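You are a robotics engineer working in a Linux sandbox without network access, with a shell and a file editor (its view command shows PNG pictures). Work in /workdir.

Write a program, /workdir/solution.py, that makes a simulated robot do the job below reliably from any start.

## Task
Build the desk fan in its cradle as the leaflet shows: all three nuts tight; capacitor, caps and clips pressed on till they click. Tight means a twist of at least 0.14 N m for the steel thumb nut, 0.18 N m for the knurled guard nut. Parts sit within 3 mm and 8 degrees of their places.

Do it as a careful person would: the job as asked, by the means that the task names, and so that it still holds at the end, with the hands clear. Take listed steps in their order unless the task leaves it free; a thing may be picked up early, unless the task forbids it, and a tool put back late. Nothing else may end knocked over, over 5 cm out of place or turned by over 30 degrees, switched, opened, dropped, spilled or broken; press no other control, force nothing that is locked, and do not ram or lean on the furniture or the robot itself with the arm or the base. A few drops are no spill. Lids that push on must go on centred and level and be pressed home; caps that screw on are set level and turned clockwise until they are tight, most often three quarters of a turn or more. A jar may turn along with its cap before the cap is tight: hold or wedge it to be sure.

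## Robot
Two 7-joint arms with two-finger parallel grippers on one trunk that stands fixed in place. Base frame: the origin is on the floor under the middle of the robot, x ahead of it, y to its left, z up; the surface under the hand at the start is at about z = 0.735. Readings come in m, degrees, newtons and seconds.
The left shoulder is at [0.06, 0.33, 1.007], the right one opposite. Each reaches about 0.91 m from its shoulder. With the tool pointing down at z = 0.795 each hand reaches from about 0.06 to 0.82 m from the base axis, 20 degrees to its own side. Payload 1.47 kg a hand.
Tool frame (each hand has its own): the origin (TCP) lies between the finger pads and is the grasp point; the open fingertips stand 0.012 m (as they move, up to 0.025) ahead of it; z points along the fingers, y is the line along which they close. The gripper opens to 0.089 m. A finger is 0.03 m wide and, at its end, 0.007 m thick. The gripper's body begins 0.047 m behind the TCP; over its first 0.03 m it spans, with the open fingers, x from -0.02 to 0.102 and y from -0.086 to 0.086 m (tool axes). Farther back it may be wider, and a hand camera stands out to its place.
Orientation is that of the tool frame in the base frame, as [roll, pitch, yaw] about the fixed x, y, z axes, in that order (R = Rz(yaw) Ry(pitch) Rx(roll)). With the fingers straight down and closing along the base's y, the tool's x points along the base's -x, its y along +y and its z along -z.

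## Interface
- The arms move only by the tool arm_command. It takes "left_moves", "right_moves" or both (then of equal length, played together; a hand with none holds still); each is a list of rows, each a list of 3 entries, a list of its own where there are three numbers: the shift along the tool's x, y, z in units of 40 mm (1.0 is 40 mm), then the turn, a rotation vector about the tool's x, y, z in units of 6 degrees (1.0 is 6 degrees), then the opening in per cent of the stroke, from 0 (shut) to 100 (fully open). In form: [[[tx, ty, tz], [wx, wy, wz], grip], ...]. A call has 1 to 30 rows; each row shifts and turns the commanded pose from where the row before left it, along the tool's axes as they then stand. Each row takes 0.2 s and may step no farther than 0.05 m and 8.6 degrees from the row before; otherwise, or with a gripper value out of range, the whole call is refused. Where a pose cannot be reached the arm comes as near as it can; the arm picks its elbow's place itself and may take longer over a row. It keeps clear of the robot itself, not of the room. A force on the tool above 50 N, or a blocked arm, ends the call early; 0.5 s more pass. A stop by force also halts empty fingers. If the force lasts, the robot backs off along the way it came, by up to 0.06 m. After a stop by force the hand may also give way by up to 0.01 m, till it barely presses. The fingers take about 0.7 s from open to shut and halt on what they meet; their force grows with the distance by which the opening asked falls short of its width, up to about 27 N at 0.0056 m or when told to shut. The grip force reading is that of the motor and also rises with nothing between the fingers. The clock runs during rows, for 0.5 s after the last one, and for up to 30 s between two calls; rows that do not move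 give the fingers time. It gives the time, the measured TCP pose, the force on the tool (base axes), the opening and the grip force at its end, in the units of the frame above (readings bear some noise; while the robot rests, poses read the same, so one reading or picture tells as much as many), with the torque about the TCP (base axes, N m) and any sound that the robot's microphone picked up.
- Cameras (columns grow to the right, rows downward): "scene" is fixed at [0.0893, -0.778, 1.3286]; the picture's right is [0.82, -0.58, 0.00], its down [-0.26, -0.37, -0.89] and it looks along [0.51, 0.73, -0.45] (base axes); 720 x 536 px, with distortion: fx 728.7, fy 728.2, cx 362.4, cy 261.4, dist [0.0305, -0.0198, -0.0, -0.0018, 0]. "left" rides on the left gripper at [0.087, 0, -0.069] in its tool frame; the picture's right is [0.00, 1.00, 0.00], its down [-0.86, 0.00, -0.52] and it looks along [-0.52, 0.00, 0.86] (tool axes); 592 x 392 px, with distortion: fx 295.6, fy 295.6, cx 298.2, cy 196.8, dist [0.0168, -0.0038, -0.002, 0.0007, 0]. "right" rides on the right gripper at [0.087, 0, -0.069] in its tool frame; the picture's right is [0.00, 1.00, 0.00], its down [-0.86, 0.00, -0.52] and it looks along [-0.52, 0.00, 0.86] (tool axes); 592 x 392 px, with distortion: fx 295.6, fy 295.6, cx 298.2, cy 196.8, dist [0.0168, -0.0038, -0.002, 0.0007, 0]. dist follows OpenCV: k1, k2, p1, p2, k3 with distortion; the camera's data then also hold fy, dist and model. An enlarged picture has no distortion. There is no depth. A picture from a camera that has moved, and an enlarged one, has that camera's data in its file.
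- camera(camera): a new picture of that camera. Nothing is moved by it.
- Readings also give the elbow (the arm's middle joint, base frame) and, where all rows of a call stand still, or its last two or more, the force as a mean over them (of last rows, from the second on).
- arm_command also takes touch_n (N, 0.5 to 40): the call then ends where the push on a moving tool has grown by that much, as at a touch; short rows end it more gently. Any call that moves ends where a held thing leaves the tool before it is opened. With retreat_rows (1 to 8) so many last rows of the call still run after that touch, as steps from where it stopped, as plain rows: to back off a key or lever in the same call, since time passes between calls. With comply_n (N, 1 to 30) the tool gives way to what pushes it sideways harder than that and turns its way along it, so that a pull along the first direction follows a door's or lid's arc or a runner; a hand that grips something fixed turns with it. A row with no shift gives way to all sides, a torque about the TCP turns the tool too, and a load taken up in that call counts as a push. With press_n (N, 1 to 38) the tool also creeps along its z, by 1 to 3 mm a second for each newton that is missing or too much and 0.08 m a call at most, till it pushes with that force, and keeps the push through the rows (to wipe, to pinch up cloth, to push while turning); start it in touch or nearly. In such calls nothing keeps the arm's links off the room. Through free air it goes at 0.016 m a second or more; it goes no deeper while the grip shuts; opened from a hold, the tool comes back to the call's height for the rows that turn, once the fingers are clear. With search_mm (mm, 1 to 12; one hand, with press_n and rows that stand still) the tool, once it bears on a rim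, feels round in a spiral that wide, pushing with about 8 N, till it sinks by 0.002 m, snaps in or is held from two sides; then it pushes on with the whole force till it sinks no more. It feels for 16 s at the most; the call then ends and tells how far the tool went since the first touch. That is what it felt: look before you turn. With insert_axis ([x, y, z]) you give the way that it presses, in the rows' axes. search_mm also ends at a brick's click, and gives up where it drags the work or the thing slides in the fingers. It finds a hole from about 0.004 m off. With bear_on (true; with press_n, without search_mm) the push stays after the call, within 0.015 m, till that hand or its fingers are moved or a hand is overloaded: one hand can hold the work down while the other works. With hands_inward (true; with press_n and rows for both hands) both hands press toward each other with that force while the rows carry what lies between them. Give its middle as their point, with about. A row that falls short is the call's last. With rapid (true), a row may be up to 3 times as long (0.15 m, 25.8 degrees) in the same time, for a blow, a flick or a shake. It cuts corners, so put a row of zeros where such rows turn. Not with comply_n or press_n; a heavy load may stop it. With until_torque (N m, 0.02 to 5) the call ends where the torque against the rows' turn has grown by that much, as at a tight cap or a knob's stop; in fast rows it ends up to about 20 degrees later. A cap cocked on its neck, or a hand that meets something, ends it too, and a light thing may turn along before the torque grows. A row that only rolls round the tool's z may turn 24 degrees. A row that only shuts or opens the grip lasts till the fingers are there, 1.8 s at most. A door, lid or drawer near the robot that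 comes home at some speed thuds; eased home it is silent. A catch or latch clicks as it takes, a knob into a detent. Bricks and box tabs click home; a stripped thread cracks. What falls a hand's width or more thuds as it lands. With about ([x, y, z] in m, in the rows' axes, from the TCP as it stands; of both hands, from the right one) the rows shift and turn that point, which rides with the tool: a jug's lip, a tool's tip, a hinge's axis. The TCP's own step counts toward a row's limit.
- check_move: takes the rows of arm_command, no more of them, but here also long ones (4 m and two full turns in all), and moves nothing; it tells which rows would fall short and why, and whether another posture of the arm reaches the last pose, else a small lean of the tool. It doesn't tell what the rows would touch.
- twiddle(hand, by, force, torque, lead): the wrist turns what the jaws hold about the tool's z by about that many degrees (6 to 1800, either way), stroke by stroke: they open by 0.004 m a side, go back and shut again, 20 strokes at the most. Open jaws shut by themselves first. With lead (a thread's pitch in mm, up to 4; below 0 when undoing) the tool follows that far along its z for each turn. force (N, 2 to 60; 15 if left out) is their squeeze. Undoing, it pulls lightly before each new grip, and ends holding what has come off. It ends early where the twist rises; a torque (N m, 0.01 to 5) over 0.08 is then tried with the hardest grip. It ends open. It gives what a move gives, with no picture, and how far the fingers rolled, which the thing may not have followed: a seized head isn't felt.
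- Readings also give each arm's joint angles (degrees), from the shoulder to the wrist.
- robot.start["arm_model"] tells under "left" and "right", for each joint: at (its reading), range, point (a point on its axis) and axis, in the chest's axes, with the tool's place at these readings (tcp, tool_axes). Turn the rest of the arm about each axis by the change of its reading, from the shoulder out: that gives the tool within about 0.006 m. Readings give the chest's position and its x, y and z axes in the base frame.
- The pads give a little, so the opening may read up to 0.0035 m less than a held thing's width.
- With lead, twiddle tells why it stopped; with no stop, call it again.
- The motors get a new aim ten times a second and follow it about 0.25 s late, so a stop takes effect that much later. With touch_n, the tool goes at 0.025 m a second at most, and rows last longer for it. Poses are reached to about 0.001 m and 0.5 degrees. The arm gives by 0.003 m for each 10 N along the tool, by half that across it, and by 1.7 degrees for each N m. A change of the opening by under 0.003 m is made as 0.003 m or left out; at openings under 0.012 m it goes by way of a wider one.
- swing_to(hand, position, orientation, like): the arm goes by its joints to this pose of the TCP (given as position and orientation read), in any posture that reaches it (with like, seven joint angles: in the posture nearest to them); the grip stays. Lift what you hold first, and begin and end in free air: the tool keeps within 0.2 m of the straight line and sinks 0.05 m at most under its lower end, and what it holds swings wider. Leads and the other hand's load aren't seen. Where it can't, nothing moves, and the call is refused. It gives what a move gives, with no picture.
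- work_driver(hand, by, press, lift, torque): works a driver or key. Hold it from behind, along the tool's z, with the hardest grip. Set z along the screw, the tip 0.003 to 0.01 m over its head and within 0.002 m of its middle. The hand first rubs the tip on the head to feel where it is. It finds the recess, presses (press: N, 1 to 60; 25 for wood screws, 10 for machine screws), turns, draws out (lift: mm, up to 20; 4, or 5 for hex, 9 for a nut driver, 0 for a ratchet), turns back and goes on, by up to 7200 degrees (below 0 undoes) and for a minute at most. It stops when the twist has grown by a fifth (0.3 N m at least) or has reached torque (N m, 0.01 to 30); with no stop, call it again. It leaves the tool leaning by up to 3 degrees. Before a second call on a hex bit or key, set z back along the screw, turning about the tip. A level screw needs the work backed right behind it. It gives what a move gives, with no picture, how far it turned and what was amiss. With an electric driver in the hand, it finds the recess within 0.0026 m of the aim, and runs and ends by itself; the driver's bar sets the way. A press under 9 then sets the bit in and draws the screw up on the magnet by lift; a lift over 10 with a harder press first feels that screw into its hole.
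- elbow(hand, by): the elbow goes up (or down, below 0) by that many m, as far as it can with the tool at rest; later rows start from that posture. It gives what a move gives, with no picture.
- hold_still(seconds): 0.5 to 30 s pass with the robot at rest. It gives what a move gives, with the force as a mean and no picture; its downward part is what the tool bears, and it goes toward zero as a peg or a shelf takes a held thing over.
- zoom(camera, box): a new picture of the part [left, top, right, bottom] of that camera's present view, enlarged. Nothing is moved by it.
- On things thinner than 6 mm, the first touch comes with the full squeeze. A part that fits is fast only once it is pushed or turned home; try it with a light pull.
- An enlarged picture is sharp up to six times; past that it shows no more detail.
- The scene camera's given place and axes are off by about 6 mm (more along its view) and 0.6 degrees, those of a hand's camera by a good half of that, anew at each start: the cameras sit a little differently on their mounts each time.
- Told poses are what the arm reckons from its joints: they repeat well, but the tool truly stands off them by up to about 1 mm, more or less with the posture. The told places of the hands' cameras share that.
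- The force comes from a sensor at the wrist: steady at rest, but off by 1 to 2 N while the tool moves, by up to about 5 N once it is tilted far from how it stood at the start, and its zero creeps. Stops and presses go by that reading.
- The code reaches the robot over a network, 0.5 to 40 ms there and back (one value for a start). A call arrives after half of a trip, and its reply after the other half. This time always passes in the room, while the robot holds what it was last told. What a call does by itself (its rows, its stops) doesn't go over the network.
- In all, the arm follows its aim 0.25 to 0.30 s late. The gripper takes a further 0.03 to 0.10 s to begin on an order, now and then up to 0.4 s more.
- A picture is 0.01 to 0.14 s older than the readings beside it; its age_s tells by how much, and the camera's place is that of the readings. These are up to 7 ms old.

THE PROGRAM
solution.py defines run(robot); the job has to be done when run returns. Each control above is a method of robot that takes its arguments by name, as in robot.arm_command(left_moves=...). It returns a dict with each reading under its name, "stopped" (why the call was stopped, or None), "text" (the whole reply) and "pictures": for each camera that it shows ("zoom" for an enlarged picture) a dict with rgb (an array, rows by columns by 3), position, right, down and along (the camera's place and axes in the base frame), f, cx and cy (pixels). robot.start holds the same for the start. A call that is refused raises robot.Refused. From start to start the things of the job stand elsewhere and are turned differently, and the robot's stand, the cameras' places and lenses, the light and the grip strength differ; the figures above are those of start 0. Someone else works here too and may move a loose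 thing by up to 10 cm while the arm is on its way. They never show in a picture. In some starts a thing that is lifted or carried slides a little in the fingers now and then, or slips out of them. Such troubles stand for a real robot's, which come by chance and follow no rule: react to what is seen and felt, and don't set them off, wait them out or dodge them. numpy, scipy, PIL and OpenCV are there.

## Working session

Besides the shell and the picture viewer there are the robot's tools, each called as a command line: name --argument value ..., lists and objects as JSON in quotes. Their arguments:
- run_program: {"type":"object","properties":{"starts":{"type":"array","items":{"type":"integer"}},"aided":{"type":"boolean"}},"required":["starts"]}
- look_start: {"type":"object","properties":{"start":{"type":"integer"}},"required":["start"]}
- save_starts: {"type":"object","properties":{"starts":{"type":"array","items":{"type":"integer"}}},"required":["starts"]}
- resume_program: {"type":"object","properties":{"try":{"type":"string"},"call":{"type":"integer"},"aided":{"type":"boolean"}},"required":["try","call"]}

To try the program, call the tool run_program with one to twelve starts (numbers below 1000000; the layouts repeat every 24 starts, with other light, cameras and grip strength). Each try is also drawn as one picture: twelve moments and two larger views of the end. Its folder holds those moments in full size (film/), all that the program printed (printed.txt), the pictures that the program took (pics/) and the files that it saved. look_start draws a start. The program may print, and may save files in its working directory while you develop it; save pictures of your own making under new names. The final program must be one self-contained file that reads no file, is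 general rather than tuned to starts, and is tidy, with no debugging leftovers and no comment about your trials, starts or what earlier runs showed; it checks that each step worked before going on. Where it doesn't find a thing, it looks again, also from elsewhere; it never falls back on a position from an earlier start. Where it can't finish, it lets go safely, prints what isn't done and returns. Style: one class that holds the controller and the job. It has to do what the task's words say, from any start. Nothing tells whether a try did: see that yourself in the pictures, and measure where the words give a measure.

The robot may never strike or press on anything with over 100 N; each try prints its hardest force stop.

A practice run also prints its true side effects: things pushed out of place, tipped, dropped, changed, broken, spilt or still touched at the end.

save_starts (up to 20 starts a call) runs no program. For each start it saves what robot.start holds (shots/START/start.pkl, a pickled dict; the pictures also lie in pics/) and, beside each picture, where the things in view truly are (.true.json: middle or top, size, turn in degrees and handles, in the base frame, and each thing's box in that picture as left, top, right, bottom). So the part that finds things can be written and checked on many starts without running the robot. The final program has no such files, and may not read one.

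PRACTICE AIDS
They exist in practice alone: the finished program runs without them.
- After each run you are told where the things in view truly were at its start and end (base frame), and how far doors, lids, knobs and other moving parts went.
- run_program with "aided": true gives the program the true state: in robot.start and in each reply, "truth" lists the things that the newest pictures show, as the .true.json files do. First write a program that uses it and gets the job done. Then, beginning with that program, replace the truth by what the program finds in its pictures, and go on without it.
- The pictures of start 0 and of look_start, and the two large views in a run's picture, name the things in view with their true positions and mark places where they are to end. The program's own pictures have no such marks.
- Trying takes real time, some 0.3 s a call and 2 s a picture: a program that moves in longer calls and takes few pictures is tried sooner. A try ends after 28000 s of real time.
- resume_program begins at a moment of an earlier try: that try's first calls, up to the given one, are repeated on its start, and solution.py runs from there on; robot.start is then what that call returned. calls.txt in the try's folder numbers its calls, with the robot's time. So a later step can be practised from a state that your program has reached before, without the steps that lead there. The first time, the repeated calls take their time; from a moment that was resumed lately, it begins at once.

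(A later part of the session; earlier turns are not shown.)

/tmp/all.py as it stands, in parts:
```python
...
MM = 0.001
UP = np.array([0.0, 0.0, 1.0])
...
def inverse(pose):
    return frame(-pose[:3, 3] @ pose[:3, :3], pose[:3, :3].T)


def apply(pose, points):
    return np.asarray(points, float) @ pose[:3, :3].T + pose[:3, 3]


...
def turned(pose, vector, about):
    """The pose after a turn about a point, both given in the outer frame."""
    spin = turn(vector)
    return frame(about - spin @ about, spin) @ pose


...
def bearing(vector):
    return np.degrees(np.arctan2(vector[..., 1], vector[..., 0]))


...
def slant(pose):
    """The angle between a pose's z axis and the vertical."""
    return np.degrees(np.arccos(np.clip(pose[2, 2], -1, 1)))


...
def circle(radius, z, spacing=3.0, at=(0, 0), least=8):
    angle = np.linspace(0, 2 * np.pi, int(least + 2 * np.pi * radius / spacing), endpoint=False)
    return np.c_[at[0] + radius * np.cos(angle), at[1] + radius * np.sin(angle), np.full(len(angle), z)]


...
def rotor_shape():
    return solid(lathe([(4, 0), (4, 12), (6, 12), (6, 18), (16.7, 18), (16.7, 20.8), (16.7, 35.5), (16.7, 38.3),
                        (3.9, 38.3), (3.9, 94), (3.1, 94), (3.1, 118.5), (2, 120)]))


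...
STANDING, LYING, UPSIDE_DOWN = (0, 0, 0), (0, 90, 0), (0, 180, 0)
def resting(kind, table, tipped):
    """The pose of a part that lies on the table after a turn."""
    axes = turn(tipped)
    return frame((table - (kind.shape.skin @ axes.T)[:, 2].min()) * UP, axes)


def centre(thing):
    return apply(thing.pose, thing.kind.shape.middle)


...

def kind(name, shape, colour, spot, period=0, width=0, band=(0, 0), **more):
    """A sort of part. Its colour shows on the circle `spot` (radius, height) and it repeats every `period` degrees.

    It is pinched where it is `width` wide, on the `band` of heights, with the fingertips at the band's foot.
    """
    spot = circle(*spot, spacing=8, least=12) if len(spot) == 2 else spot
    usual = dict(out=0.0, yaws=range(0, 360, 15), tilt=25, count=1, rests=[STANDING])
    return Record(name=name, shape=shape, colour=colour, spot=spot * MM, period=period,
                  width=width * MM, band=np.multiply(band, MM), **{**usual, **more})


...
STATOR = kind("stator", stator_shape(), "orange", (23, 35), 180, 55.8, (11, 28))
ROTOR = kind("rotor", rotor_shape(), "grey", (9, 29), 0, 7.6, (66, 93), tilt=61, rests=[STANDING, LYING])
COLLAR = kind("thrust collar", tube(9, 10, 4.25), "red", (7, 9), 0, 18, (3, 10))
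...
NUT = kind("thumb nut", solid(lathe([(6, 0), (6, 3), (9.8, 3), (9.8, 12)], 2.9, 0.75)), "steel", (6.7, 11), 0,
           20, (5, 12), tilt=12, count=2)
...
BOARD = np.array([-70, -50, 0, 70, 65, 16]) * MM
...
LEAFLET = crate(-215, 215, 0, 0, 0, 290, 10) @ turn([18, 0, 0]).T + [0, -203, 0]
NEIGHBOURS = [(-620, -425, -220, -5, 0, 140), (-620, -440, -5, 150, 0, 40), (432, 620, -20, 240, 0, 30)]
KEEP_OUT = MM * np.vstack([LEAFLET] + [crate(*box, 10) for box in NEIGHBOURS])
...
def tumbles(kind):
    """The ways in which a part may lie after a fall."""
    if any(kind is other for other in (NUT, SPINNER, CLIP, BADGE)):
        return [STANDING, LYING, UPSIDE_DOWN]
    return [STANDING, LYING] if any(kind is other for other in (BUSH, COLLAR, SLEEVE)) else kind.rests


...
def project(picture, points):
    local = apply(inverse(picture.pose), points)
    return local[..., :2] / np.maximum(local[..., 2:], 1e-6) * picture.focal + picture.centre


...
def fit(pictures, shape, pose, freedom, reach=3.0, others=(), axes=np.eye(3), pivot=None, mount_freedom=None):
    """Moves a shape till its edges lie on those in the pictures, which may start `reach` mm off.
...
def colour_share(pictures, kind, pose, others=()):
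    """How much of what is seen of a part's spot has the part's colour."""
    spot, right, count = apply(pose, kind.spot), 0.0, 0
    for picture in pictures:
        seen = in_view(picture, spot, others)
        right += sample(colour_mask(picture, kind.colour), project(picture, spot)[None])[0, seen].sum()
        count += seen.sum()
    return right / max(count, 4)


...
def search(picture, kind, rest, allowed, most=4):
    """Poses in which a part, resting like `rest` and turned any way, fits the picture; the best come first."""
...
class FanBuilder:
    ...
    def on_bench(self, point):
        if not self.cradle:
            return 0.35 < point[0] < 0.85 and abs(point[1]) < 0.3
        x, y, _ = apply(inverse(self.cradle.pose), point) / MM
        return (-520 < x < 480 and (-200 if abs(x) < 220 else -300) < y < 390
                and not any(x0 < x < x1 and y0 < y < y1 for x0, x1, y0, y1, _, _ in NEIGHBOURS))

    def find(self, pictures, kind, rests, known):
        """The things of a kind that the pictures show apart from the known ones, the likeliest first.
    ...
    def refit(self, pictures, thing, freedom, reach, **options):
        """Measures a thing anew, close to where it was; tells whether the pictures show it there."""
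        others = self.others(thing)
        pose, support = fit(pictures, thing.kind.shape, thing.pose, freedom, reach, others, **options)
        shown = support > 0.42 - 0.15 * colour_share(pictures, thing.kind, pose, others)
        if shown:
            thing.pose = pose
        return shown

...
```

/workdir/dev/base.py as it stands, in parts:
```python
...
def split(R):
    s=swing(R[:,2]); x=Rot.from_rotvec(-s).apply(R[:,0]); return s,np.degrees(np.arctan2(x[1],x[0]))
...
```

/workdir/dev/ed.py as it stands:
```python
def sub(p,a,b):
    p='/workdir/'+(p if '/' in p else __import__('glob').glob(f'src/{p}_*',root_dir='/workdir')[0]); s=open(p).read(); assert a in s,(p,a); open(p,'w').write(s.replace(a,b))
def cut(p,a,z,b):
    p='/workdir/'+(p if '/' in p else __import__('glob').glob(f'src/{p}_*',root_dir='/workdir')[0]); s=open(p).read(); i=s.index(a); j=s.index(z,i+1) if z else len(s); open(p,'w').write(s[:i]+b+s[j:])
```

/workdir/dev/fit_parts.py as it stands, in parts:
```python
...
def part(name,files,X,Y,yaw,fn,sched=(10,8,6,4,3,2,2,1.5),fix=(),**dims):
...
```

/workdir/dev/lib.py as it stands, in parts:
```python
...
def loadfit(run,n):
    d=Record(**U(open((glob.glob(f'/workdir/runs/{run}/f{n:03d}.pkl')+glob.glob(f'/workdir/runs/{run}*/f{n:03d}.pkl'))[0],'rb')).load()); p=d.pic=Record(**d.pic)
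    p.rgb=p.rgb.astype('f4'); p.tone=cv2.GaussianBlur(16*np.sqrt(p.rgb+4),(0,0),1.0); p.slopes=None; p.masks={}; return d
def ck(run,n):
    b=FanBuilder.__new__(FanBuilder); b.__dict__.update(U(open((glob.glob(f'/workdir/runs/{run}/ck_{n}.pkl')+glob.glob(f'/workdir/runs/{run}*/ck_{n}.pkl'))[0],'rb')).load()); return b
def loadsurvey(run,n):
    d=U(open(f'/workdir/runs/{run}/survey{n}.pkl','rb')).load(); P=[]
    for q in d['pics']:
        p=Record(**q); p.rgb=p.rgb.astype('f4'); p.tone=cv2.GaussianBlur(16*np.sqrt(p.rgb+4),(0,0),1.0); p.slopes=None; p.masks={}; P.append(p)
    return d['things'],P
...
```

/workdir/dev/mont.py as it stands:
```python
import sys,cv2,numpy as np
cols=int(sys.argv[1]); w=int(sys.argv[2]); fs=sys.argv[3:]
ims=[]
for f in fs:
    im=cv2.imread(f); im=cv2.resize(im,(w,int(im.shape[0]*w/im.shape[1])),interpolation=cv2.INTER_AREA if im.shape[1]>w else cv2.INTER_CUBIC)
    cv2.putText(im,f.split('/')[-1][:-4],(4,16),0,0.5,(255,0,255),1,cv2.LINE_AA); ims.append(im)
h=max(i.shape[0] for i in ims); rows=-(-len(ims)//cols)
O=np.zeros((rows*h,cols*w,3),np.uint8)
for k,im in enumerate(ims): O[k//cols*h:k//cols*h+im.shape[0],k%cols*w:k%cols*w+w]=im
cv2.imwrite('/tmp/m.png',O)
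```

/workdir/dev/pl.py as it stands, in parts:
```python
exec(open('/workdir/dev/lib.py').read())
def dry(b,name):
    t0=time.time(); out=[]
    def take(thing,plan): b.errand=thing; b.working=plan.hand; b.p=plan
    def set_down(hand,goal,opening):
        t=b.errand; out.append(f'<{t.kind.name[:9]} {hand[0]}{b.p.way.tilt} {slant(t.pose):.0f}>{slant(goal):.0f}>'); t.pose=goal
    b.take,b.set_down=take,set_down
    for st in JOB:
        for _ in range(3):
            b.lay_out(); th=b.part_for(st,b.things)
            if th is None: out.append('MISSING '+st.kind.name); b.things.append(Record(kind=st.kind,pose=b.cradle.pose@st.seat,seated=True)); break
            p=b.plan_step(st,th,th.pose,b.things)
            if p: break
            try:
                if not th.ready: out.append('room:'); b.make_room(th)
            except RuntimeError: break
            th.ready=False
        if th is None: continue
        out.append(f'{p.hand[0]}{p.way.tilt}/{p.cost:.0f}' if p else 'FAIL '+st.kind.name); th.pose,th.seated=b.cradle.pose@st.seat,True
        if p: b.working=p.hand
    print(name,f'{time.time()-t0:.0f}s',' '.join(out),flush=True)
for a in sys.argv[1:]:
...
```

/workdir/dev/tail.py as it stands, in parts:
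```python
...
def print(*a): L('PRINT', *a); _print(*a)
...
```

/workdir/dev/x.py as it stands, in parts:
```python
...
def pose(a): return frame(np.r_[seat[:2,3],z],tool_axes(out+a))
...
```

View /tmp/m.png

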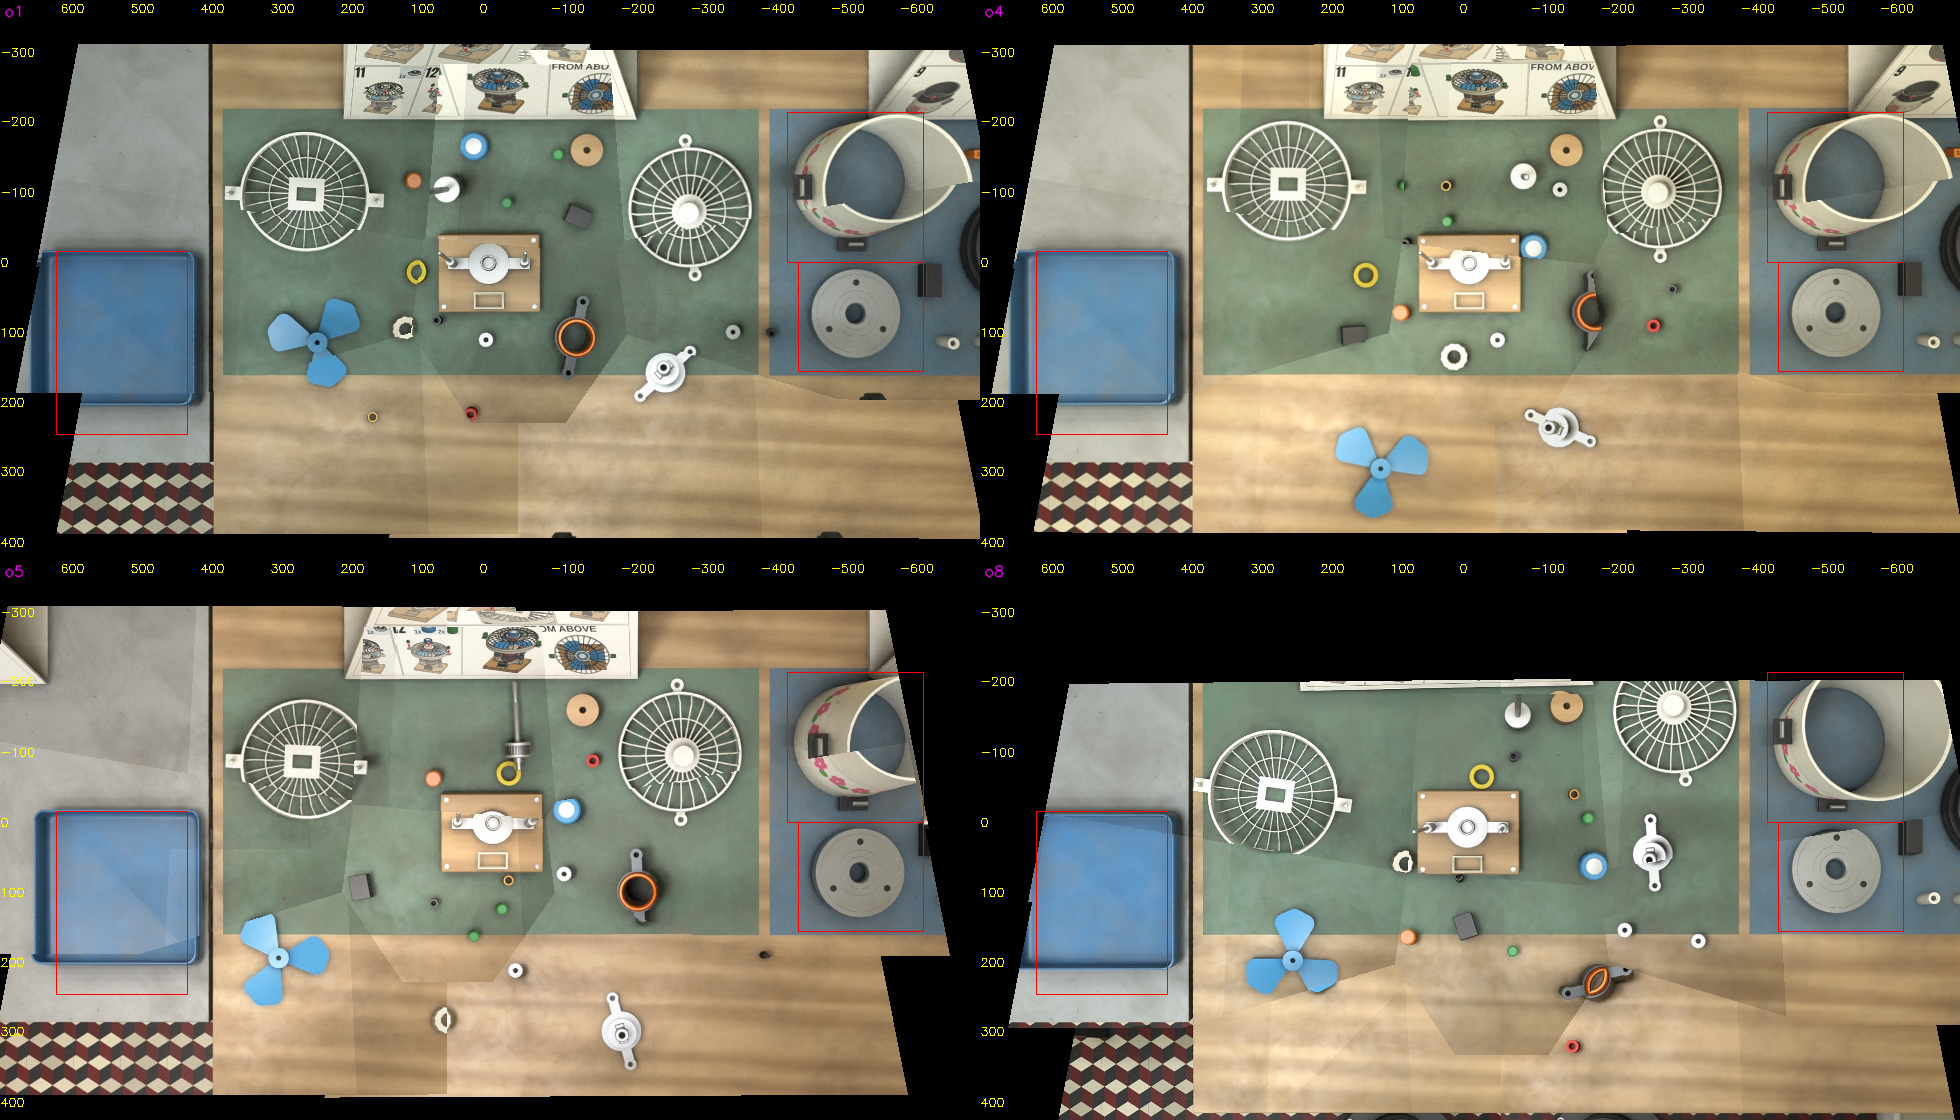

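```bash
cd /workdir && grep -c "slipped" runs/0*/log.txt 2>/dev/null | grep -v ":0"; W=190 N=60 ALL=1 dev/ls 021_start4 "STEP 8" | grep -v take_stock | head -60
```

```text
runs/010_start4/log.txt:2
runs/021_start4/log.txt:1
STEP 8 nut clock 500.10 real 711
 plan_relay 0s capacitor None
 take nut [484.8 4.3 740.6] (left, 1.6, 0, 0, 5.0, open, 30, az, -30, -60)
 #278 r 30 t 507.30 [414.1 -483.3 1054.2] F [0.3, -0.3, 0.1] T 0.01 az 3 j3 -25 w 88.80 0.10 
 #279 r 4 t 508.60 [401.5 -520. 1058.8] F [0.3, 0.3, 0.1] T 0.00 az 0 j3 -28 w 88.80 0.00 
 #280 swing r 0 t 510.00 [400.3 -519.9 1060.5] F [0.5, 0.2, 0.0] T 0.00 az 0 j3 0 w 88.80 0.10 
 #281 l 30 t 517.00 [486.5 3.3 827.7] F [1.0, 0.1, -0.4] T 0.01 az -30 j3 32 w 50.00 0.10 
 #282 l 2 t 517.90 [485.6 3.1 819.6] F [0.6, 0.2, -0.9] T 0.00 az -30 j3 32 w 50.00 0.00 
 fit69 take nut sup 0.65 col 1.00 d [-0.2 1.3 0.1] [0. 0. -0.] at [-37.6 104.6 0.2] slant 0.00
 #284 l 4 t 519.30 [485.6 4.2 782.4] F [0.3, 0.4, -0.5] T 0.00 az -30 j3 29 w 30.00 0.00 
 #285 l 4 {touch_n: 6} t 520.60 [485.4 5.8 764.4] F [0.6, 0.4, -0.6] T 0.01 az -30 j3 28 w 30.00 0.00 
 fit70 take nut sup 0.65 col 1.00 d [-0.1 -0. 0.3] [0. 0. -0.] at [-37.6 104.6 0.4] slant 0.00
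 #287 l 1 t 521.60 [485.4 5.6 765.1] F [0.7, 0.2, 0.1] T 0.00 az -30 j3 28 w 20.00 27.40 
 #288 l 4 t 523.00 [484.9 6.2 785.1] F [0.6, 0.3, -1.0] T 0.00 az -30 j3 29 w 20.00 27.50 
 fit71 weigh_up nut sup 0.67 col 1.00 d [0.1 -0.1 0. ] [-0. -0.2 -0. ] at [-37. 104.9 21. ] slant 0.27
 #290 l 14 t 526.30 [589. 92.3 867.5] F [0.6, 0.4, -0.9] T 0.00 az -60 j3 35 w 20.00 28.10 
 fit72 weigh_up nut sup 0.49 col 0.41 d [0. 0. -0.] [0. 0.1 0. ] at [48.5 0.6 103. ] slant 0.44
 fit73 sight cradle sup 0.52 col 0.00 d [0.2 0.1 0. ] [-0. 0. -0.] at [0.1 -0.2 0. ] slant 0.00
 #293 l 1 t 527.20 [589.6 92. 864.6] F [0.6, 0.2, -1.0] T 0.00 az -60 j3 35 w 20.00 27.50 
 #294 l 4 {touch_n: 5} t 528.60 [589.9 92. 857.7] F [0.6, 0.2, -1.1] T 0.00 az -60 j3 35 w 20.00 28.50 
 #295 l 4 {touch_n: 6} t 529.90 [590.1 91.6 850. ] F [0.6, 0.1, -1.6] T 0.00 az -60 j3 34 w 20.00 27.90 row 4: TOUCH 
 #296 l 2 {press_n: 8, search_mm: 3} t 534.40 [588.7 92.2 846.7] F [1.6, -0.2, -1.1] T 0.00 az -60 j3 34 w 20.00 28.20 row 2: SANK 
 insert 16s height 81.63
 #297 l 6 t 536.30 [590. 91.8 842.2] F [0.7, 0.3, -0.9] T 0.00 az -90 j3 38 w 24.80 0.10 
 #298 l 5 t 538.50 [590. 91.1 842.2] F [0.6, 0.5, -0.6] T -0.01 az -25 j3 26 w 20.00 27.90 
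 #299 l 6 {until_torque: 0.11} t 540.30 [589.9 91.4 841.7] F [1.3, 0.3, -0.8] T 0.01 az -155 j3 49 w 20.00 28.30 
 #300 l 8 t 543.00 [589.9 91.2 841.3] F [0.6, 1.1, -0.8] T 0.02 az -25 j3 26 w 19.60 27.90 
 #301 l 6 {until_torque: 0.11} t 545.60 [590.2 91.3 841. ] F [1.2, 0.2, -0.7] T -0.01 az -155 j3 49 w 19.60 28.10 
 #302 l 8 t 549.30 [589.6 91.2 842.5] F [-0.3, 0.6, 1.0] T -0.02 az -25 j3 25 w 19.60 28.20 
 #303 l 6 {until_torque: 0.11} t 551.00 [590.1 91.5 842.2] F [0.7, 0.0, 0.8] T 0.01 az -155 j3 50 w 19.60 28.10 
 #304 l 8 t 554.00 [590.3 91.1 842. ] F [1.0, -0.2, -0.7] T 0.02 az -25 j3 25 w 20.00 28.70 
 #305 l 6 {until_torque: 0.11} t 555.70 [589.2 91.3 841.6] F [-0.8, -2.0, -0.6] T 0.01 az -155 j3 50 w 20.00 27.90 
 #306 l 8 t 558.60 [589.4 91.5 841.1] F [0.7, -0.4, -0.5] T 0.01 az -25 j3 27 w 19.60 28.20 
 #307 l 6 {until_torque: 0.11} t 561.10 [590.1 91.7 840.7] F [1.7, -0.4, -0.7] T -0.02 az -155 j3 50 w 19.60 27.50 
 #308 l 8 t 564.00 [589.5 91.6 842.3] F [0.1, 0.7, -0.6] T 0.00 az -25 j3 27 w 19.60 28.30 
 #309 l 6 {until_torque: 0.11} t 566.50 [590.1 91.6 842.3] F [-0.7, 1.2, 1.6] T -0.02 az -155 j3 50 w 19.60 28.20 
 #310 l 8 t 569.50 [590.2 91.3 841.5] F [1.2, 0.4, -0.5] T 0.02 az -25 j3 27 w 20.00 28.20 
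 #311 l 6 {until_torque: 0.11} t 571.20 [589.5 91.2 841.3] F [0.0, 1.3, -0.5] T -0.01 az -155 j3 50 w 20.00 27.70 
 #312 l 8 t 574.10 [590.1 91.1 841.1] F [2.2, 0.3, -0.4] T 0.00 az -25 j3 27 w 19.60 28.10 
 #313 l 6 {until_torque: 0.11} t 576.00 [589.6 91.1 840.9] F [0.6, 0.3, -0.7] T 0.00 az -155 j3 50 w 19.60 27.60 
 #314 l 8 t 579.70 [589.3 91.5 840.7] F [0.3, 1.0, -0.5] T -0.01 az -25 j3 27 w 19.60 28.20 
 #315 l 6 {until_torque: 0.11} t 582.20 [590.1 91.5 841. ] F [0.4, -0.1, -0.6] T -0.02 az -155 j3 50 w 19.60 28.20 
 #316 l 8 t 585.90 [589.9 91.2 843.8] F [-2.0, 1.5, 4.8] T -0.01 az -25 j3 26 w 20.00 27.70 
 #317 l 6 {until_torque: 0.11} t 588.00 [589.6 91.2 843.4] F [-0.8, 1.3, 3.1] T 0.00 az -155 j3 50 w 20.00 28.00 
 #318 l 8 t 591.40 [589.9 91.3 841.6] F [0.2, -0.3, -0.7] T 0.01 az -25 j3 25 w 19.60 28.10 
 #319 l 6 {until_torque: 0.11} t 593.10 [589.8 91.3 841.4] F [-0.2, 1.3, -0.3] T 0.01 az -155 j3 49 w 19.60 27.80 
 #320 l 8 t 596.00 [589.7 91.4 841.6] F [0.5, -0.9, 0.8] T 0.01 az -25 j3 26 w 19.60 28.20 
 #321 l 6 {until_torque: 0.11} t 597.70 [589.9 91.4 841.4] F [0.9, 0.4, -0.5] T -0.03 az -155 j3 49 w 19.60 27.70 
 #322 l 8 t 600.60 [589.6 91.4 841.3] F [0.3, -0.6, -0.6] T 0.01 az -25 j3 25 w 20.00 27.80 
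 #323 l 6 {until_torque: 0.11} t 602.40 [590. 91.4 841.2] F [1.5, -0.2, -0.4] T 0.01 az -155 j3 49 w 20.00 27.60 
 #324 l 8 t 605.30 [589.8 91.3 841.5] F [0.1, 0.6, 0.1] T 0.02 az -25 j3 25 w 19.60 28.50 
 #325 l 6 {until_torque: 0.11} t 607.00 [589.7 91.4 841.3] F [0.8, 0.8, -0.3] T -0.03 az -155 j3 49 w 19.60 28.10 
 #326 l 8 t 610.00 [589.6 91.5 841.4] F [-0.1, 0.6, -0.4] T 0.01 az -25 j3 25 w 19.60 27.40 
 #327 l 6 {until_torque: 0.11} t 611.70 [590.1 91.4 841.3] F [0.9, 0.8, -0.6] T -0.02 az -155 j3 48 w 19.60 27.60 
 #328 l 8 t 614.60 [589.8 91.3 841.4] F [0.1, 0.0, -0.4] T 0.01 az -25 j3 25 w 20.00 28.20 
 #329 l 6 {until_torque: 0.11} t 616.40 [589.7 91.4 841.2] F [0.3, 0.8, -0.5] T -0.02 az -155 j3 48 w 20.00 28.10 
 #330 l 8 t 619.30 [589.3 91.6 841. ] F [0.3, -0.3, -0.4] T 0.01 az -25 j3 25 w 19.60 27.90 
 #331 l 6 {until_torque: 0.11} t 621.10 [590.3 91.8 840.8] F [1.5, 1.1, -0.6] T -0.10 az -133 j3 45 w 19.20 27.30 row 6: TORQUE
 #332 l 7 t 623.80 [589.8 91.3 841.3] F [-1.3, -0.6, 1.1] T 0.05 az -25 j3 24 w 20.00 28.40 
 #333 l 26 {until_torque: 0.196} t 627.60 [589.7 91.5 841. ] F [0.1, -0.7, -0.2] T -0.02 az -59 j3 32 w 19.60 28.10 row 10: TORQUE
```

```bash
cd /workdir && W=170 N=400 ALL=1 dev/ls 021_start4 "STEP 9" | grep -v "until_torque\| l 8 t\| r 8 t" | sed -E 's/F \[[^]]*\] T [-0-9.]* //; s/take_stock.*(nut [^;]*).*/take_stock \1/' | grep -v "w 88\.[0-9]* 0\.[0-9]* *$" | head -70; for r in 010_start4; do grep -B7 slipped runs/$r/log.txt | sed -E 's/F \[[^]]*\] T [-0-9.]* //' | cut -c1-150; done
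```

```text
STEP 9 nut clock 630.40 real 935
 plan_relay 0s capacitor None
 take nut [699.3 -82.4 740.5] (right, 1.9, 0, 0, 5.0, open, 30, az, 15, 60)
 #342 r 30 t 647.80 [687.2 -96.1 834.4] az 14 j3 18 w 50.00 0.00 
 #343 r 3 t 649.00 [697.5 -81.3 817.7] az 15 j3 18 w 50.00 0.00 
 fit75 take nut sup 0.47 col 0.88 d [-0.1 -0.9 0.1] [-0. 0. -0.] at [-126.9 -109.9 0.1] slant 0.00
 #345 r 4 t 650.40 [697.6 -82.9 781.4] az 15 j3 17 w 30.00 0.10 
 #346 r 4 {touch_n: 6} t 651.70 [698.9 -83.1 764.5] az 15 j3 17 w 30.00 0.00 
 fit76 take nut sup 0.51 col 0.35 d [-0.4 -0.3 0.2] [-0. 0. 0.] at [-127.2 -109.5 0.3] slant 0.00
 #348 r 1 t 652.80 [698.8 -82.9 764.6] az 15 j3 17 w 19.60 27.90 
 #349 r 4 t 654.30 [698.9 -82.5 784.9] az 15 j3 17 w 0.00 22.60 row 4: the held thing left the tool 
PRINT Setback: the nut has slipped out of the fingers.
 #350 r 5 t 655.90 [698.5 -82.6 835.2] az 15 j3 17 w 0.00 22.40 
 take_stock 18s rear guard 0.59 [707. 304.] 0; front guard 0.62 [700. -228.] 0; propeller 0.60 [303. 174.] 0; wooden stand 0.61 [754. -91.] 0; badge cap 0.48 [421. -200.]
 plan_relay 0s capacitor None
 take nut [700.2 -83. 740.5] (right, 1.7, 0, 0, 5.0, open, 30, az, 15, 60)
 #388 r 15 t 734.50 [700.4 -82.5 818.8] az 15 j3 9 w 49.60 0.10 
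 fit77 take nut sup 0.49 col 0.88 d [-0.3 0.2 0.1] [-0. 0. -0.] at [-126.3 -110.6 0.1] slant 0.00
 #390 r 4 t 735.90 [699.9 -82.8 782.7] az 15 j3 9 w 29.60 0.10 
 #391 r 4 {touch_n: 6} t 737.30 [699.8 -81.9 764.4] az 15 j3 9 w 29.60 0.10 
 fit78 take nut sup 0.53 col 0.41 d [-0.7 -0.6 0.2] [-0. 0. 0.] at [-126.9 -109.9 0.3] slant 0.00
 #393 r 1 t 738.30 [700.2 -81.7 764.9] az 15 j3 9 w 19.20 27.70 
 #394 r 4 t 739.60 [700.1 -81.5 784.7] az 15 j3 9 w 19.20 28.10 
 fit79 weigh_up nut sup 0.56 col 0.29 d [0. -0.6 -0.1] [0. -0.2 0. ] at [-126.4 -109.4 20.7] slant 0.18
 #396 r 12 t 741.00 [653.3 -47.9 840.1] az 34 j3 14 w 0.00 22.80 row 5: the held thing left the tool 
PRINT Setback: the right hand did not get where it was sent.
 #397 r 5 t 742.50 [653.5 -47.7 890. ] az 34 j3 14 w 0.00 22.50 
 take_stock 19s rear guard 0.59 [707. 304.] 0; front guard 0.62 [700. -228.] 0; propeller 0.60 [303. 174.] 0; wooden stand 0.61 [754. -91.] 0; badge cap 0.48 [421. -200.]
 plan_relay 0s capacitor None
 take nut [657.8 -26.2 740.5] (right, 1.3, 0, 0, 5.0, open, 30, az, -15, 60)
 #435 r 15 t 821.90 [658.2 -26.5 819.2] az -15 j3 6 w 50.00 0.10 
 fit80 take nut sup 0.48 col 1.00 d [1. -0.4 -0. ] [0. 0. -0.] at [-70. -69.6 -0.1] slant 0.00
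 #437 r 4 t 823.30 [659.6 -26.8 782.5] az -15 j3 6 w 30.00 0.00 
 #438 r 4 {touch_n: 6} t 824.60 [658.8 -24.7 764.1] az -15 j3 5 w 30.00 0.10 
 fit81 take nut sup 0.52 col 0.94 d [0.6 -0.4 -0.1] [-0. 0. 0.] at [-70.4 -70.2 -0.2] slant 0.00
 #440 r 1 t 825.60 [658.6 -24.9 764.6] az -15 j3 5 w 19.20 27.70 
 #441 r 4 t 827.00 [658.2 -25.1 784.5] az -15 j3 6 w 19.20 28.10 
 fit82 weigh_up nut sup 0.47 col 0.88 d [-0.3 -1.1 -0.1] [0. 0.2 -0. ] at [-70.1 -69.8 20.1] slant 0.22
 #443 r 15 t 830.60 [587.7 -3.9 865.5] az 60 j3 20 w 19.20 28.00 
 fit83 weigh_up nut sup 0.35 col 0.06 d [-0.1 -0.3 0.1] [0. 0.2 -0. ] at [-47.3 1.1 101.2] slant 0.49
 fit84 sight cradle sup 0.44 col 0.00 d [0.2 -0.3 0.1] [0. 0. 0.2] at [-0.3 -0.2 0.1] slant 0.00
 #446 r 1 t 832.00 [589.1 -4.2 863.1] az 60 j3 20 w 19.20 27.80 
 #447 r 4 {touch_n: 5} t 833.30 [589. -4.4 855.6] az 60 j3 20 w 19.20 27.90 
 #448 r 4 {touch_n: 6} t 834.60 [589.5 -4.2 844.7] az 60 j3 20 w 19.20 28.20 
 insert 12s height 80.12
 #449 r 6 t 836.50 [588.8 -4. 841.9] az 90 j3 25 w 24.40 0.00 
 #450 r 5 t 838.70 [589.3 -3.9 842.8] az 155 j3 37 w 19.60 27.40 
PRINT Setback: the nut does not get tight.
 #514 r 5 t 987.50 [589.3 -3.6 892.7] az 25 j3 14 w 19.60 27.70 
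 take_stock 13s rear guard 0.59 [707. 304.] 0; front guard 0.62 [700. -228.] 0; propeller 0.60 [303. 174.] 0; wooden stand 0.61 [754. -91.] 0; badge cap 0.48 [421. -200.]
 plan_relay 0s nut (array([520., 220.]), 0)
 take nut [572.8 442.5 744.3] (left, 18.2, -60, 0, -9.000000000000002, open, 30, az, 86, -45)
 #555 l 20 t 1070.30 [574.6 453.2 820.6] az 86 j3 2 w 50.40 0.00 
 fit85 take nut sup 0.03 col 0.00 d [-0.2 0.8 -0. ] [-0. 0. 0.] at [394.1 16.2 9.7] slant 90.00
PRINT Setback: the nut is not where it was.
 #557 l 5 t 1071.90 [573.8 453.3 870.4] az 86 j3 1 w 50.40 0.00 
 take_stock 12s rear guard 0.59 [707. 304.] 0; front guard 0.62 [700. -228.] 0; propeller 0.60 [303. 174.] 0; wooden stand 0.61 [754. -91.] 0; badge cap 0.48 [421. -200.]
 plan_relay 1s nut (array([520., 220.]), 0)
 take nut [530.2 442.5 744.3] (left, 18.3, -60, 0, -9.000000000000002, open, 30, az, 86, -45)
 #595 l 20 t 1146.10 [531.7 453.1 820.6] az 86 j3 2 w 50.40 0.00 
 fit86 take nut sup 0.03 col 0.00 d [0.1 0.5 -0. ] [-0. 0. -0.] at [393.8 58.5 9.7] slant 90.00
PRINT Setback: the nut is not where it was.
PRINT Stopped: the nut could not be fitted. Not fitted: thumb nut, capacitor, rear guard, guard nut, propeller, spinner cap, front guard, clip, guard clip, badge cap
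 #597 l 5 t 1147.70 [531.4 454. 870.1] az 86 j3 1 w 50.40 0.10 
END clock 1153.00 real 1620
chest axes: [[1.0, 0.0, 0.0], [0.0, 1.0, 0.0], [0.0, 0.0, 1.0]]
Traceback (most recent call last):
  File "solution.py", line 1241, in run
    if cfg.get('extra'): exec(open(cfg['extra']).read(), dict(globals(), b=b))
                         ~~~~^^^^^^^^^^^^^^^^^^^^^^^^^^^^^^^^^^^^^^^^^^^^^^^^^
  File "<string>", line 6, in <module>
  File "solution.py", line 1106, in weigh_up
    raise RuntimeError(f"the {thing.kind.name} has slipped out of the fingers")
RuntimeError: the bronze bush has slipped out of the fingers
```

```bash
cd /workdir && python3 - <<'E'
import re,glob
import numpy as np
for f in sorted(glob.glob('runs/0*/log.txt')):
    n=0
    for l in open(f):
        if 'weigh_up' in l and ' sup ' in l:
            m=re.search(r'd \[(.*?)\] \[(.*?)\]',l)
            if not m: continue
            d=np.array(m[1].split(),float); r=np.array(m[2].split(),float); n+=1
            if max(abs(d[0]),abs(d[2]))>1.2 or abs(r).max()>2.5: print(f[5:16],l.strip()[:140])
        if 'left the tool' in l: print(f[5:16],l.strip()[:60],l.strip()[-50:])
    if n: print(f,n)
E
```

```text
009_start4/ #78 arm_c l 10  t 172.80 [588.8  42.  809.2] F [0.2, 0.2, -0 tool; the commanded pose is now the measured one'}
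runs/009_start4/log.txt 1
010_start4/ #91 arm_c l 1  t 151.60 [593.2  40.8 827.7] F [0.1, 0.0, -0. e tool; the commanded pose is now the measured one
runs/010_start4/log.txt 7
runs/011_start0/log.txt 4
012_start0/ fit10 weigh_up bronze bush sup 0.58 col 0.86 d [-1.6  0.  -0.1] [-0.1 -1.9  0. ] at [ 4.1  6.2 38.3] slant 1.79
012_start0/ fit11 weigh_up bronze bush sup 0.58 col 1.00 d [ 1.4 -0.  -0.6] [-0.  -3.4 -0. ] at [ 0.8  2.1 35.2] slant 1.93
012_start0/ fit12 weigh_up bronze bush sup 0.60 col 1.00 d [-0.4 -0.  -1.4] [-0.1  0.1 -0. ] at [ 1.9  2.1 36.1] slant 0.32
012_start0/ fit13 weigh_up bronze bush sup 0.65 col 1.00 d [-0.5 -0.  -1.7] [-0.2 -0.4 -0. ] at [-3.   8.1 30. ] slant 0.75
runs/012_start0/log.txt 11
013_start0/ fit18 weigh_up stator sup 0.25 col 0.37 d [ 1.  -0.3  1.6] [-0.9  1.8 -0.9] at [ 2.3 -0.3 90. ] slant 1.75
runs/013_start0/log.txt 10
014_start0/ fit27 weigh_up rotor sup 0.26 col 1.00 d [ 1.9 -0.7  0.4] [-0.4  1.  -0.4] at [ 55.7 -51.8  21.1] slant 9.00
014_start0/ fit28 weigh_up rotor sup 0.42 col 1.00 d [-0.3 -0.4  0.7] [ -0.3 -10.    0.1] at [ 53.4 -60.4  19.9] slant 0.30
014_start0/ fit29 weigh_up rotor sup 0.36 col 1.00 d [ 0.4 -0.4 -1.1] [-0.3 -3.3 -0. ] at [ 54.3 -56.8  16.8] slant 3.31
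014_start0/ fit31 weigh_up rotor sup 0.37 col 1.00 d [ 0.1 -0.4 -1.8] [ -0.3 -11.1   0.2] at [ 53.8 -58.5  17.4] slant 1.15
014_start0/ fit32 weigh_up rotor sup 0.41 col 1.00 d [ 2.4 -0.3  1.8] [-0.3  0.8  0.6] at [ 53.5 -60.   18.6] slant 0.84
014_start0/ fit33 weigh_up rotor sup 0.26 col 1.00 d [ 2.1 -0.4  1.3] [-0.4  2.7  0.4] at [ 56.1 -50.1  19.7] slant 7.34
014_start0/ fit34 weigh_up rotor sup 0.41 col 1.00 d [ 0.5 -0.3  1. ] [-0.1 -5.6  0.7] at [ 52.9 -62.6  20.1] slant 4.39
014_start0/ fit35 weigh_up rotor sup 0.37 col 1.00 d [ 2.3 -0.3 -0.9] [-0.3 -0.5  0.6] at [ 53.9 -58.4  16.5] slant 0.58
014_start0/ fit36 weigh_up rotor sup 0.24 col 1.00 d [ 2.  -0.5 -0.1] [-0.4  3.6  0.4] at [ 55.9 -51.5  15.8] slant 6.39
014_start0/ fit37 weigh_up rotor sup 0.37 col 1.00 d [ 1.3 -0.3 -0.3] [-0.2 -8.3  0.8] at [ 53.7 -59.5  16.5] slant 1.73
014_start0/ fit38 weigh_up rotor sup 0.37 col 1.00 d [-1.5 -0.4 -0.2] [-0.4 -3.8 -0.7] at [ 53.8 -58.4  20.7] slant 3.85
014_start0/ fit39 weigh_up rotor sup 0.34 col 1.00 d [-0.4 -0.4  1.6] [-0.5  3.3 -1. ] at [ 54.2 -56.   19.8] slant 6.75
014_start0/ fit40 weigh_up rotor sup 0.39 col 1.00 d [-2.2 -0.3 -0.9] [ -0.4 -12.3  -0.5] at [ 53.6 -59.5  20.7] slant 2.32
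014_start0/ fit41 weigh_up rotor sup 0.34 col 1.00 d [-1.5 -0.5 -2.4] [-0.4 -5.4 -0.9] at [ 54.3 -56.2  18. ] slant 5.42
014_start0/ fit43 weigh_up rotor sup 0.36 col 1.00 d [-1.6 -0.4 -2.9] [ -0.4 -13.9  -0.6] at [ 54.2 -57.   17.9] slant 3.98
014_start0/ fit58 weigh_up spacer sleeve sup 0.56 col 0.81 d [ 0.2 -0.1 -0.3] [ 0.1  9.5 -0.1] at [ 47.9  -1.2 102.5] slant 0.54
014_start0/ fit59 weigh_up spacer sleeve sup 0.57 col 0.80 d [ 0.2 -0.1 -0.1] [ 0.1 -7.9  0. ] at [ 47.6  -1.3 102.4] slant 2.09
014_start0/ fit60 weigh_up spacer sleeve sup 0.56 col 0.80 d [-0.5 -0.  -4.4] [ 0.   0.9 -0. ] at [ 48.5  -1.1 101.7] slant 0.85
014_start0/ fit61 weigh_up spacer sleeve sup 0.18 col 0.87 d [-0.1  0.1  1.2] [  0.1 -16.9   0.6] at [52.7  0.  96.9] slant 26.96
014_start0/ fit62 weigh_up spacer sleeve sup 0.55 col 0.80 d [-0.  -0.  -4.1] [ 0.1 -7.8  0. ] at [ 48.6  -1.1 101.5] slant 2.19
014_start0/ fit63 weigh_up spacer sleeve sup 0.43 col 0.80 d [ 2.2 -0.   1.3] [ 0.2  6.6 -0.2] at [ 49.1  -0.9 100.6] slant 6.63
014_start0/ fit64 weigh_up spacer sleeve sup 0.54 col 0.81 d [ 2.6 -0.   0.7] [0.  9.3 0. ] at [ 49.5  -0.8 101. ] slant 0.76
014_start0/ fit65 weigh_up spacer sleeve sup 0.27 col 0.83 d [ 0.  -0.1  0.3] [-0.2 14.6  0.6] at [ 49.1  -1.  101.8] slant 24.60
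014_start0/ fit66 weigh_up spacer sleeve sup 0.52 col 0.80 d [ 1.9 -0.  -2.9] [0.  0.7 0.1] at [ 50.   -0.7 100.2] slant 0.68
014_start0/ fit67 weigh_up spacer sleeve sup 0.52 col 0.81 d [ 1.1 -0.  -3.5] [ 0.  9. -0.] at [ 50.2  -0.6 100.3] slant 1.04
014_start0/ fit68 weigh_up spacer sleeve sup 0.51 col 0.81 d [ 2.5 -0.  -2.1] [-0.  -7.4  0.1] at [ 49.9  -0.7 100. ] slant 2.55
014_start0/ fit69 weigh_up spacer sleeve sup 0.50 col 0.83 d [-2.3 -0.1 -1.7] [-0.  -1.  -0.1] at [ 46.6  -1.6 103.9] slant 1.00
014_start0/ fit70 weigh_up spacer sleeve sup 0.42 col 0.88 d [-1.2 -0.2 -2.6] [-0.  -0.1 -0.4] at [ 46.6  -1.7 105. ] slant 10.09
014_start0/ fit71 weigh_up spacer sleeve sup 0.55 col 0.81 d [-2.5 -0.1 -1.9] [ 0.  -7.7 -0.1] at [ 46.4  -1.6 103.7] slant 2.25
014_start0/ fit72 weigh_up spacer sleeve sup 0.19 col 0.93 d [-1.7 -0.2 -1.3] [ -0.2 -19.3  -0.8] at [49.9 -0.9 97.9] slant 19.29
014_start0/ fit73 weigh_up spacer sleeve sup 0.21 col 0.93 d [-0.9 -0.2 -2.1] [ -0.4 -21.7  -1.5] at [50.8 -0.6 99.1] slant 31.67
014_start0/ fit74 weigh_up spacer sleeve sup 0.20 col 1.00 d [-1.7 -0.1 -1.1] [ -0.1 -14.6  -0.2] at [47.8 -1.4 97.6] slant 4.61
014_start0/ fit94 weigh_up thumb nut sup 0.54 col 0.94 d [ 0.2  0.1 -0.2] [-0.2  8.4 -0.1] at [ 45.9   0.9 103.2] slant 1.46
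014_start0/ fit95 weigh_up thumb nut sup 0.55 col 0.98 d [ 0.7  0.  -0.8] [-0.2 -8.2  0.1] at [ 44.9   0.3 103.9] slant 1.96
014_start0/ fit96 weigh_up thumb nut sup 0.23 col 0.74 d [2.2 0.1 0.7] [-0.2 -4.4 -0.1] at [44.9  0.3 97.4] slant 4.27
014_start0/ fit97 weigh_up thumb nut sup 0.23 col 0.72 d [1.4 0.1 0.7] [-0.2  2.4 -0.1] at [45.5  0.7 97.5] slant 7.45
014_start0/ fit98 weigh_up thumb nut sup 0.53 col 0.95 d [ 0.4  0.  -4.6] [-0.2 -8.8  0. ] at [ 45.9   0.9 102.7] slant 1.34
014_start0/ fit99 weigh_up thumb nut sup 0.52 col 0.94 d [2.9 0.1 1.1] [-0.2 -0.6 -0.1] at [ 46.8   1.4 102. ] slant 0.43
014_start0/ fit100 weigh_up thumb nut sup 0.50 col 0.94 d [2.3 0.1 1.2] [-0.1  7.2 -0.1] at [ 47.7   1.9 101.4] slant 2.67
014_start0/ fit101 weigh_up thumb nut sup 0.24 col 0.84 d [-0.2  0.1  0.9] [ 0.1  6.5 -0.3] at [ 46.9   1.4 102.1] slant 16.65
014_start0/ fit102 weigh_up thumb nut sup 0.49 col 0.94 d [ 1.8  0.1 -2.5] [-0.3 -1.5 -0.1] at [ 48.    2.1 100.7] slant 1.34
014_start0/ fit103 weigh_up thumb nut sup 0.48 col 0.94 d [ 0.5  0.1 -2.3] [ 0.   5.7 -0.1] at [ 49.1   2.6 100. ] slant 4.10
014_start0/ fit104 weigh_up thumb nut sup 0.48 col 0.94 d [ 2.7  0.1 -2.1] [ -0.2 -10.   -0.1] at [ 47.6   1.9 100.9] slant 0.27
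014_start0/ fit105 weigh_up thumb nut sup 0.55 col 0.97 d [-2.2  0.  -1.8] [ 0.   1.3 -0. ] at [ 44.1  -0.2 105. ] slant 1.45
014_start0/ fit106 weigh_up thumb nut sup 0.17 col 0.79 d [ 0.5  0.2 -0.4] [-0.2 -7.9  0.1] at [ 44.6   0.3 103.5] slant 17.69
014_start0/ fit107 weigh_up thumb nut sup 0.54 col 1.00 d [-2.   0.  -2.6] [-0.1 -7.3  0. ] at [ 43.8  -0.4 105.1] slant 2.87
014_start0/ fit108 weigh_up thumb nut sup 0.23 col 0.72 d [ 0.1  0.1 -1.8] [-0.2 -3.   0. ] at [42.9 -0.8 99.7] slant 2.85
014_start0/ fit109 weigh_up thumb nut sup 0.24 col 0.71 d [-0.6  0.1 -1.4] [-0.2  4.  -0. ] at [43.5 -0.5 99.9] slant 5.84
014_start0/ fit110 weigh_up thumb nut sup 0.21 col 0.66 d [ 0.7  0.  -1.9] [-0.1 -8.6  0.1] at [42.2 -1.3 99.5] slant 1.55
runs/014_start0/log.txt 74
runs/015_start0/log.txt 2
runs/016_start0/log.txt 2
runs/017_start0/log.txt 2
runs/018_start0/log.txt 6
runs/019_start0/log.txt 6
runs/020_start0/log.txt 8
runs/021_start1/log.txt 40
021_start4/ fit66 weigh_up end bell sup 0.47 col 0.44 d [-0.2 -0.   0.3] [0.2 0.4 5.1] at [  0.   -0.1 156.6] slant 0.57
021_start4/ #349 arm_c r 4  t 654.30 [698.9 -82.5 784.9] F [0.2, 0.2, 0. n row 4 (right hand): the held thing left the tool
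021_start4/ #396 arm_c r 12  t 741.00 [653.3 -47.9 840.1] F [0.2, 0.4, 0 n row 5 (right hand): the held thing left the tool
runs/021_start4/log.txt 28
runs/021_start5/log.txt 22
runs/021_start8/log.txt 42
```

```bash
cd /workdir && cp -r src /tmp/src_021 && cat > /tmp/e.py <<'E'
exec(open('/workdir/dev/ed.py').read())
sub('d','''def kind(name, shape, colour, spot, period=0, width=0, band=(0, 0), **more):
    """A sort of part. Its colour shows on the circle `spot` (radius, height) and it repeats every `period` degrees.

    It is pinched where it is `width` wide, on the `band` of heights, with the fingertips at the band's foot.
    """
    spot = circle(*spot, spacing=8, least=12) if len(spot) == 2 else spot
    usual = dict(out=0.0, yaws=range(0, 360, 15), tilt=25, count=1, rests=[STANDING])
    return Record(name=name, shape=shape, colour=colour, spot=spot * MM, period=period,
''','''def kind(name, shape, colour, spot, period=0, width=0, band=(0, 0), stem=(), **more):
    """A sort of part, which repeats every `period` degrees round its axis.

    Its colour shows on the circle `spot` (radius, height) and at the heights `stem` on its axis.
    It is pinched where it is `width` wide, on the `band` of heights, with the fingertips at the band's foot.
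    """
    spot = MM * (circle(*spot, spacing=8, least=12) if len(spot) == 2 else spot)
    usual = dict(out=0.0, yaws=range(0, 360, 15), tilt=25, count=1, rests=[STANDING])
    return Record(name=name, shape=shape, colour=colour, spot=spot, period=period,
                  trace=np.vstack([spot, np.outer(stem, MM * UP)]),
''')
sub('d','(66, 93), tilt=61, rests=[STANDING, LYING])','(66, 92), stem=range(45, 116, 5),\n             tilt=61, rests=[STANDING, LYING])')
sub('d','(3.9, 38.3), (3.9, 94), (3.1, 94)','(3.9, 38.3), (3.9, 93.3), (3.1, 93.3)')
sub('e','''    """How much of what is seen of a part's spot has the part's colour."""
    spot, right, count = apply(pose, kind.spot), 0.0, 0''','''    """How much of what is seen of a part has the part's colour."""
    spot, right, count = apply(pose, kind.trace), 0.0, 0''')
sub('d','(432, 620, -20, 240, 0, 30)','(412, 640, -20, 210, 0, 30)')
sub('g','-520 < x < 480','-520 < x < 390')
sub('i','support > 0.42 - 0.15 * colour_share','support > 0.32 - 0.15 * colour_share')
E
python3 /tmp/e.py; cat > /tmp/r4.py <<'E'
exec(open('/workdir/dev/lib.py').read())
import io
def show(F,n=4): return '; '.join(f'{t.score:.2f} {(centre(t)*1000).round()} s{slant(t.pose):.0f} b{bearing(t.pose[:3,2]):.0f}' for t in F[:n])
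for run,ns,K in (('021_start5',(1,2,4,6),ROTOR),('021_start4',(2,3,4,5),NUT)):
  b=ck(run+'/',0); b.phantoms=[]
  for n in ns:
    T,P=loadsurvey(run,n); known=[t for t in T if t.kind is not K or t.seated]
    rests=[resting(K,b.table+h,r) for h in ((0,BOARD[5]) if K is NUT else (0,)) for r in tumbles(K)]
    t0=time.time(); F=b.find(P,K,rests,known); print(run,n,f'{time.time()-t0:.0f}s',show(F))
# inverted nut
for n in (75,76,77,78,79,80,81,82,83):
    d=loadfit('021_start4',n); r=[]
    for T in (d.out, d.out@turned(np.eye(4),UPSIDE_DOWN,NUT.shape.middle)):
        r.append(fit([d.pic],NUT.shape,T,[3,3,.5,0,0,0],3,d.others)[1])
    print(n,np.round(r,2))
E
OMP_NUM_THREADS=1 python3 /tmp/r4.py
```

```text
021_start5 1 13s 0.35 [732. -90. 750.] s90 b2
021_start5 2 14s 0.35 [733. -90. 750.] s90 b2
021_start5 4 13s 0.35 [733. -90. 750.] s90 b0
021_start5 6 11s 0.31 [736. -91. 750.] s90 b-8
021_start4 2 12s 0.56 [700. -83. 741.] s0 b73; 0.17 [863. 299. 744.] s90 b144
021_start4 3 15s 0.56 [658. -26. 741.] s0 b7; 0.17 [861. 295. 744.] s90 b144
021_start4 4 7s 0.19 [865. 302. 744.] s90 b144
021_start4 5 7s 0.17 [863. 299. 744.] s90 b143
75 [0.47 0.21]
76 [0.52 0.21]
77 [0.5  0.22]
78 [0.53 0.23]
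79 [0.56 0.16]
80 [0.48 0.55]
81 [0.52 0.56]
82 [0.49 0.57]
83 [0.35 0.41]
```

```bash
cd /workdir && cat > /tmp/r5.py <<'E'
exec(open('/workdir/dev/lib.py').read())
T,P=loadsurvey('021_start4',4); c=np.array([.553,-.014,.76]); k=0
print(apply(inverse(T[0].pose),c)*1000)
for p in P:
    u=project(p,c)
    if np.all((u>10)&(u<p.size-10)):
        im=cv2.copyMakeBorder(p.rgb[:,:,::-1].astype('u1'),100,100,100,100,0); x,y=u.astype(int)+100
        cv2.imwrite(f'/tmp/n{k}.png',cv2.resize(im[y-90:y+90,x-90:x+90],None,fx=2,fy=2,interpolation=cv2.INTER_CUBIC)); k+=1
print(k)
E
rm -f /tmp/n?.png; OMP_NUM_THREADS=1 python3 /tmp/r5.py; python3 dev/mont.py 4 360 /tmp/n?.png
```

```text
[-57.24  36.16  25.45]
4
```

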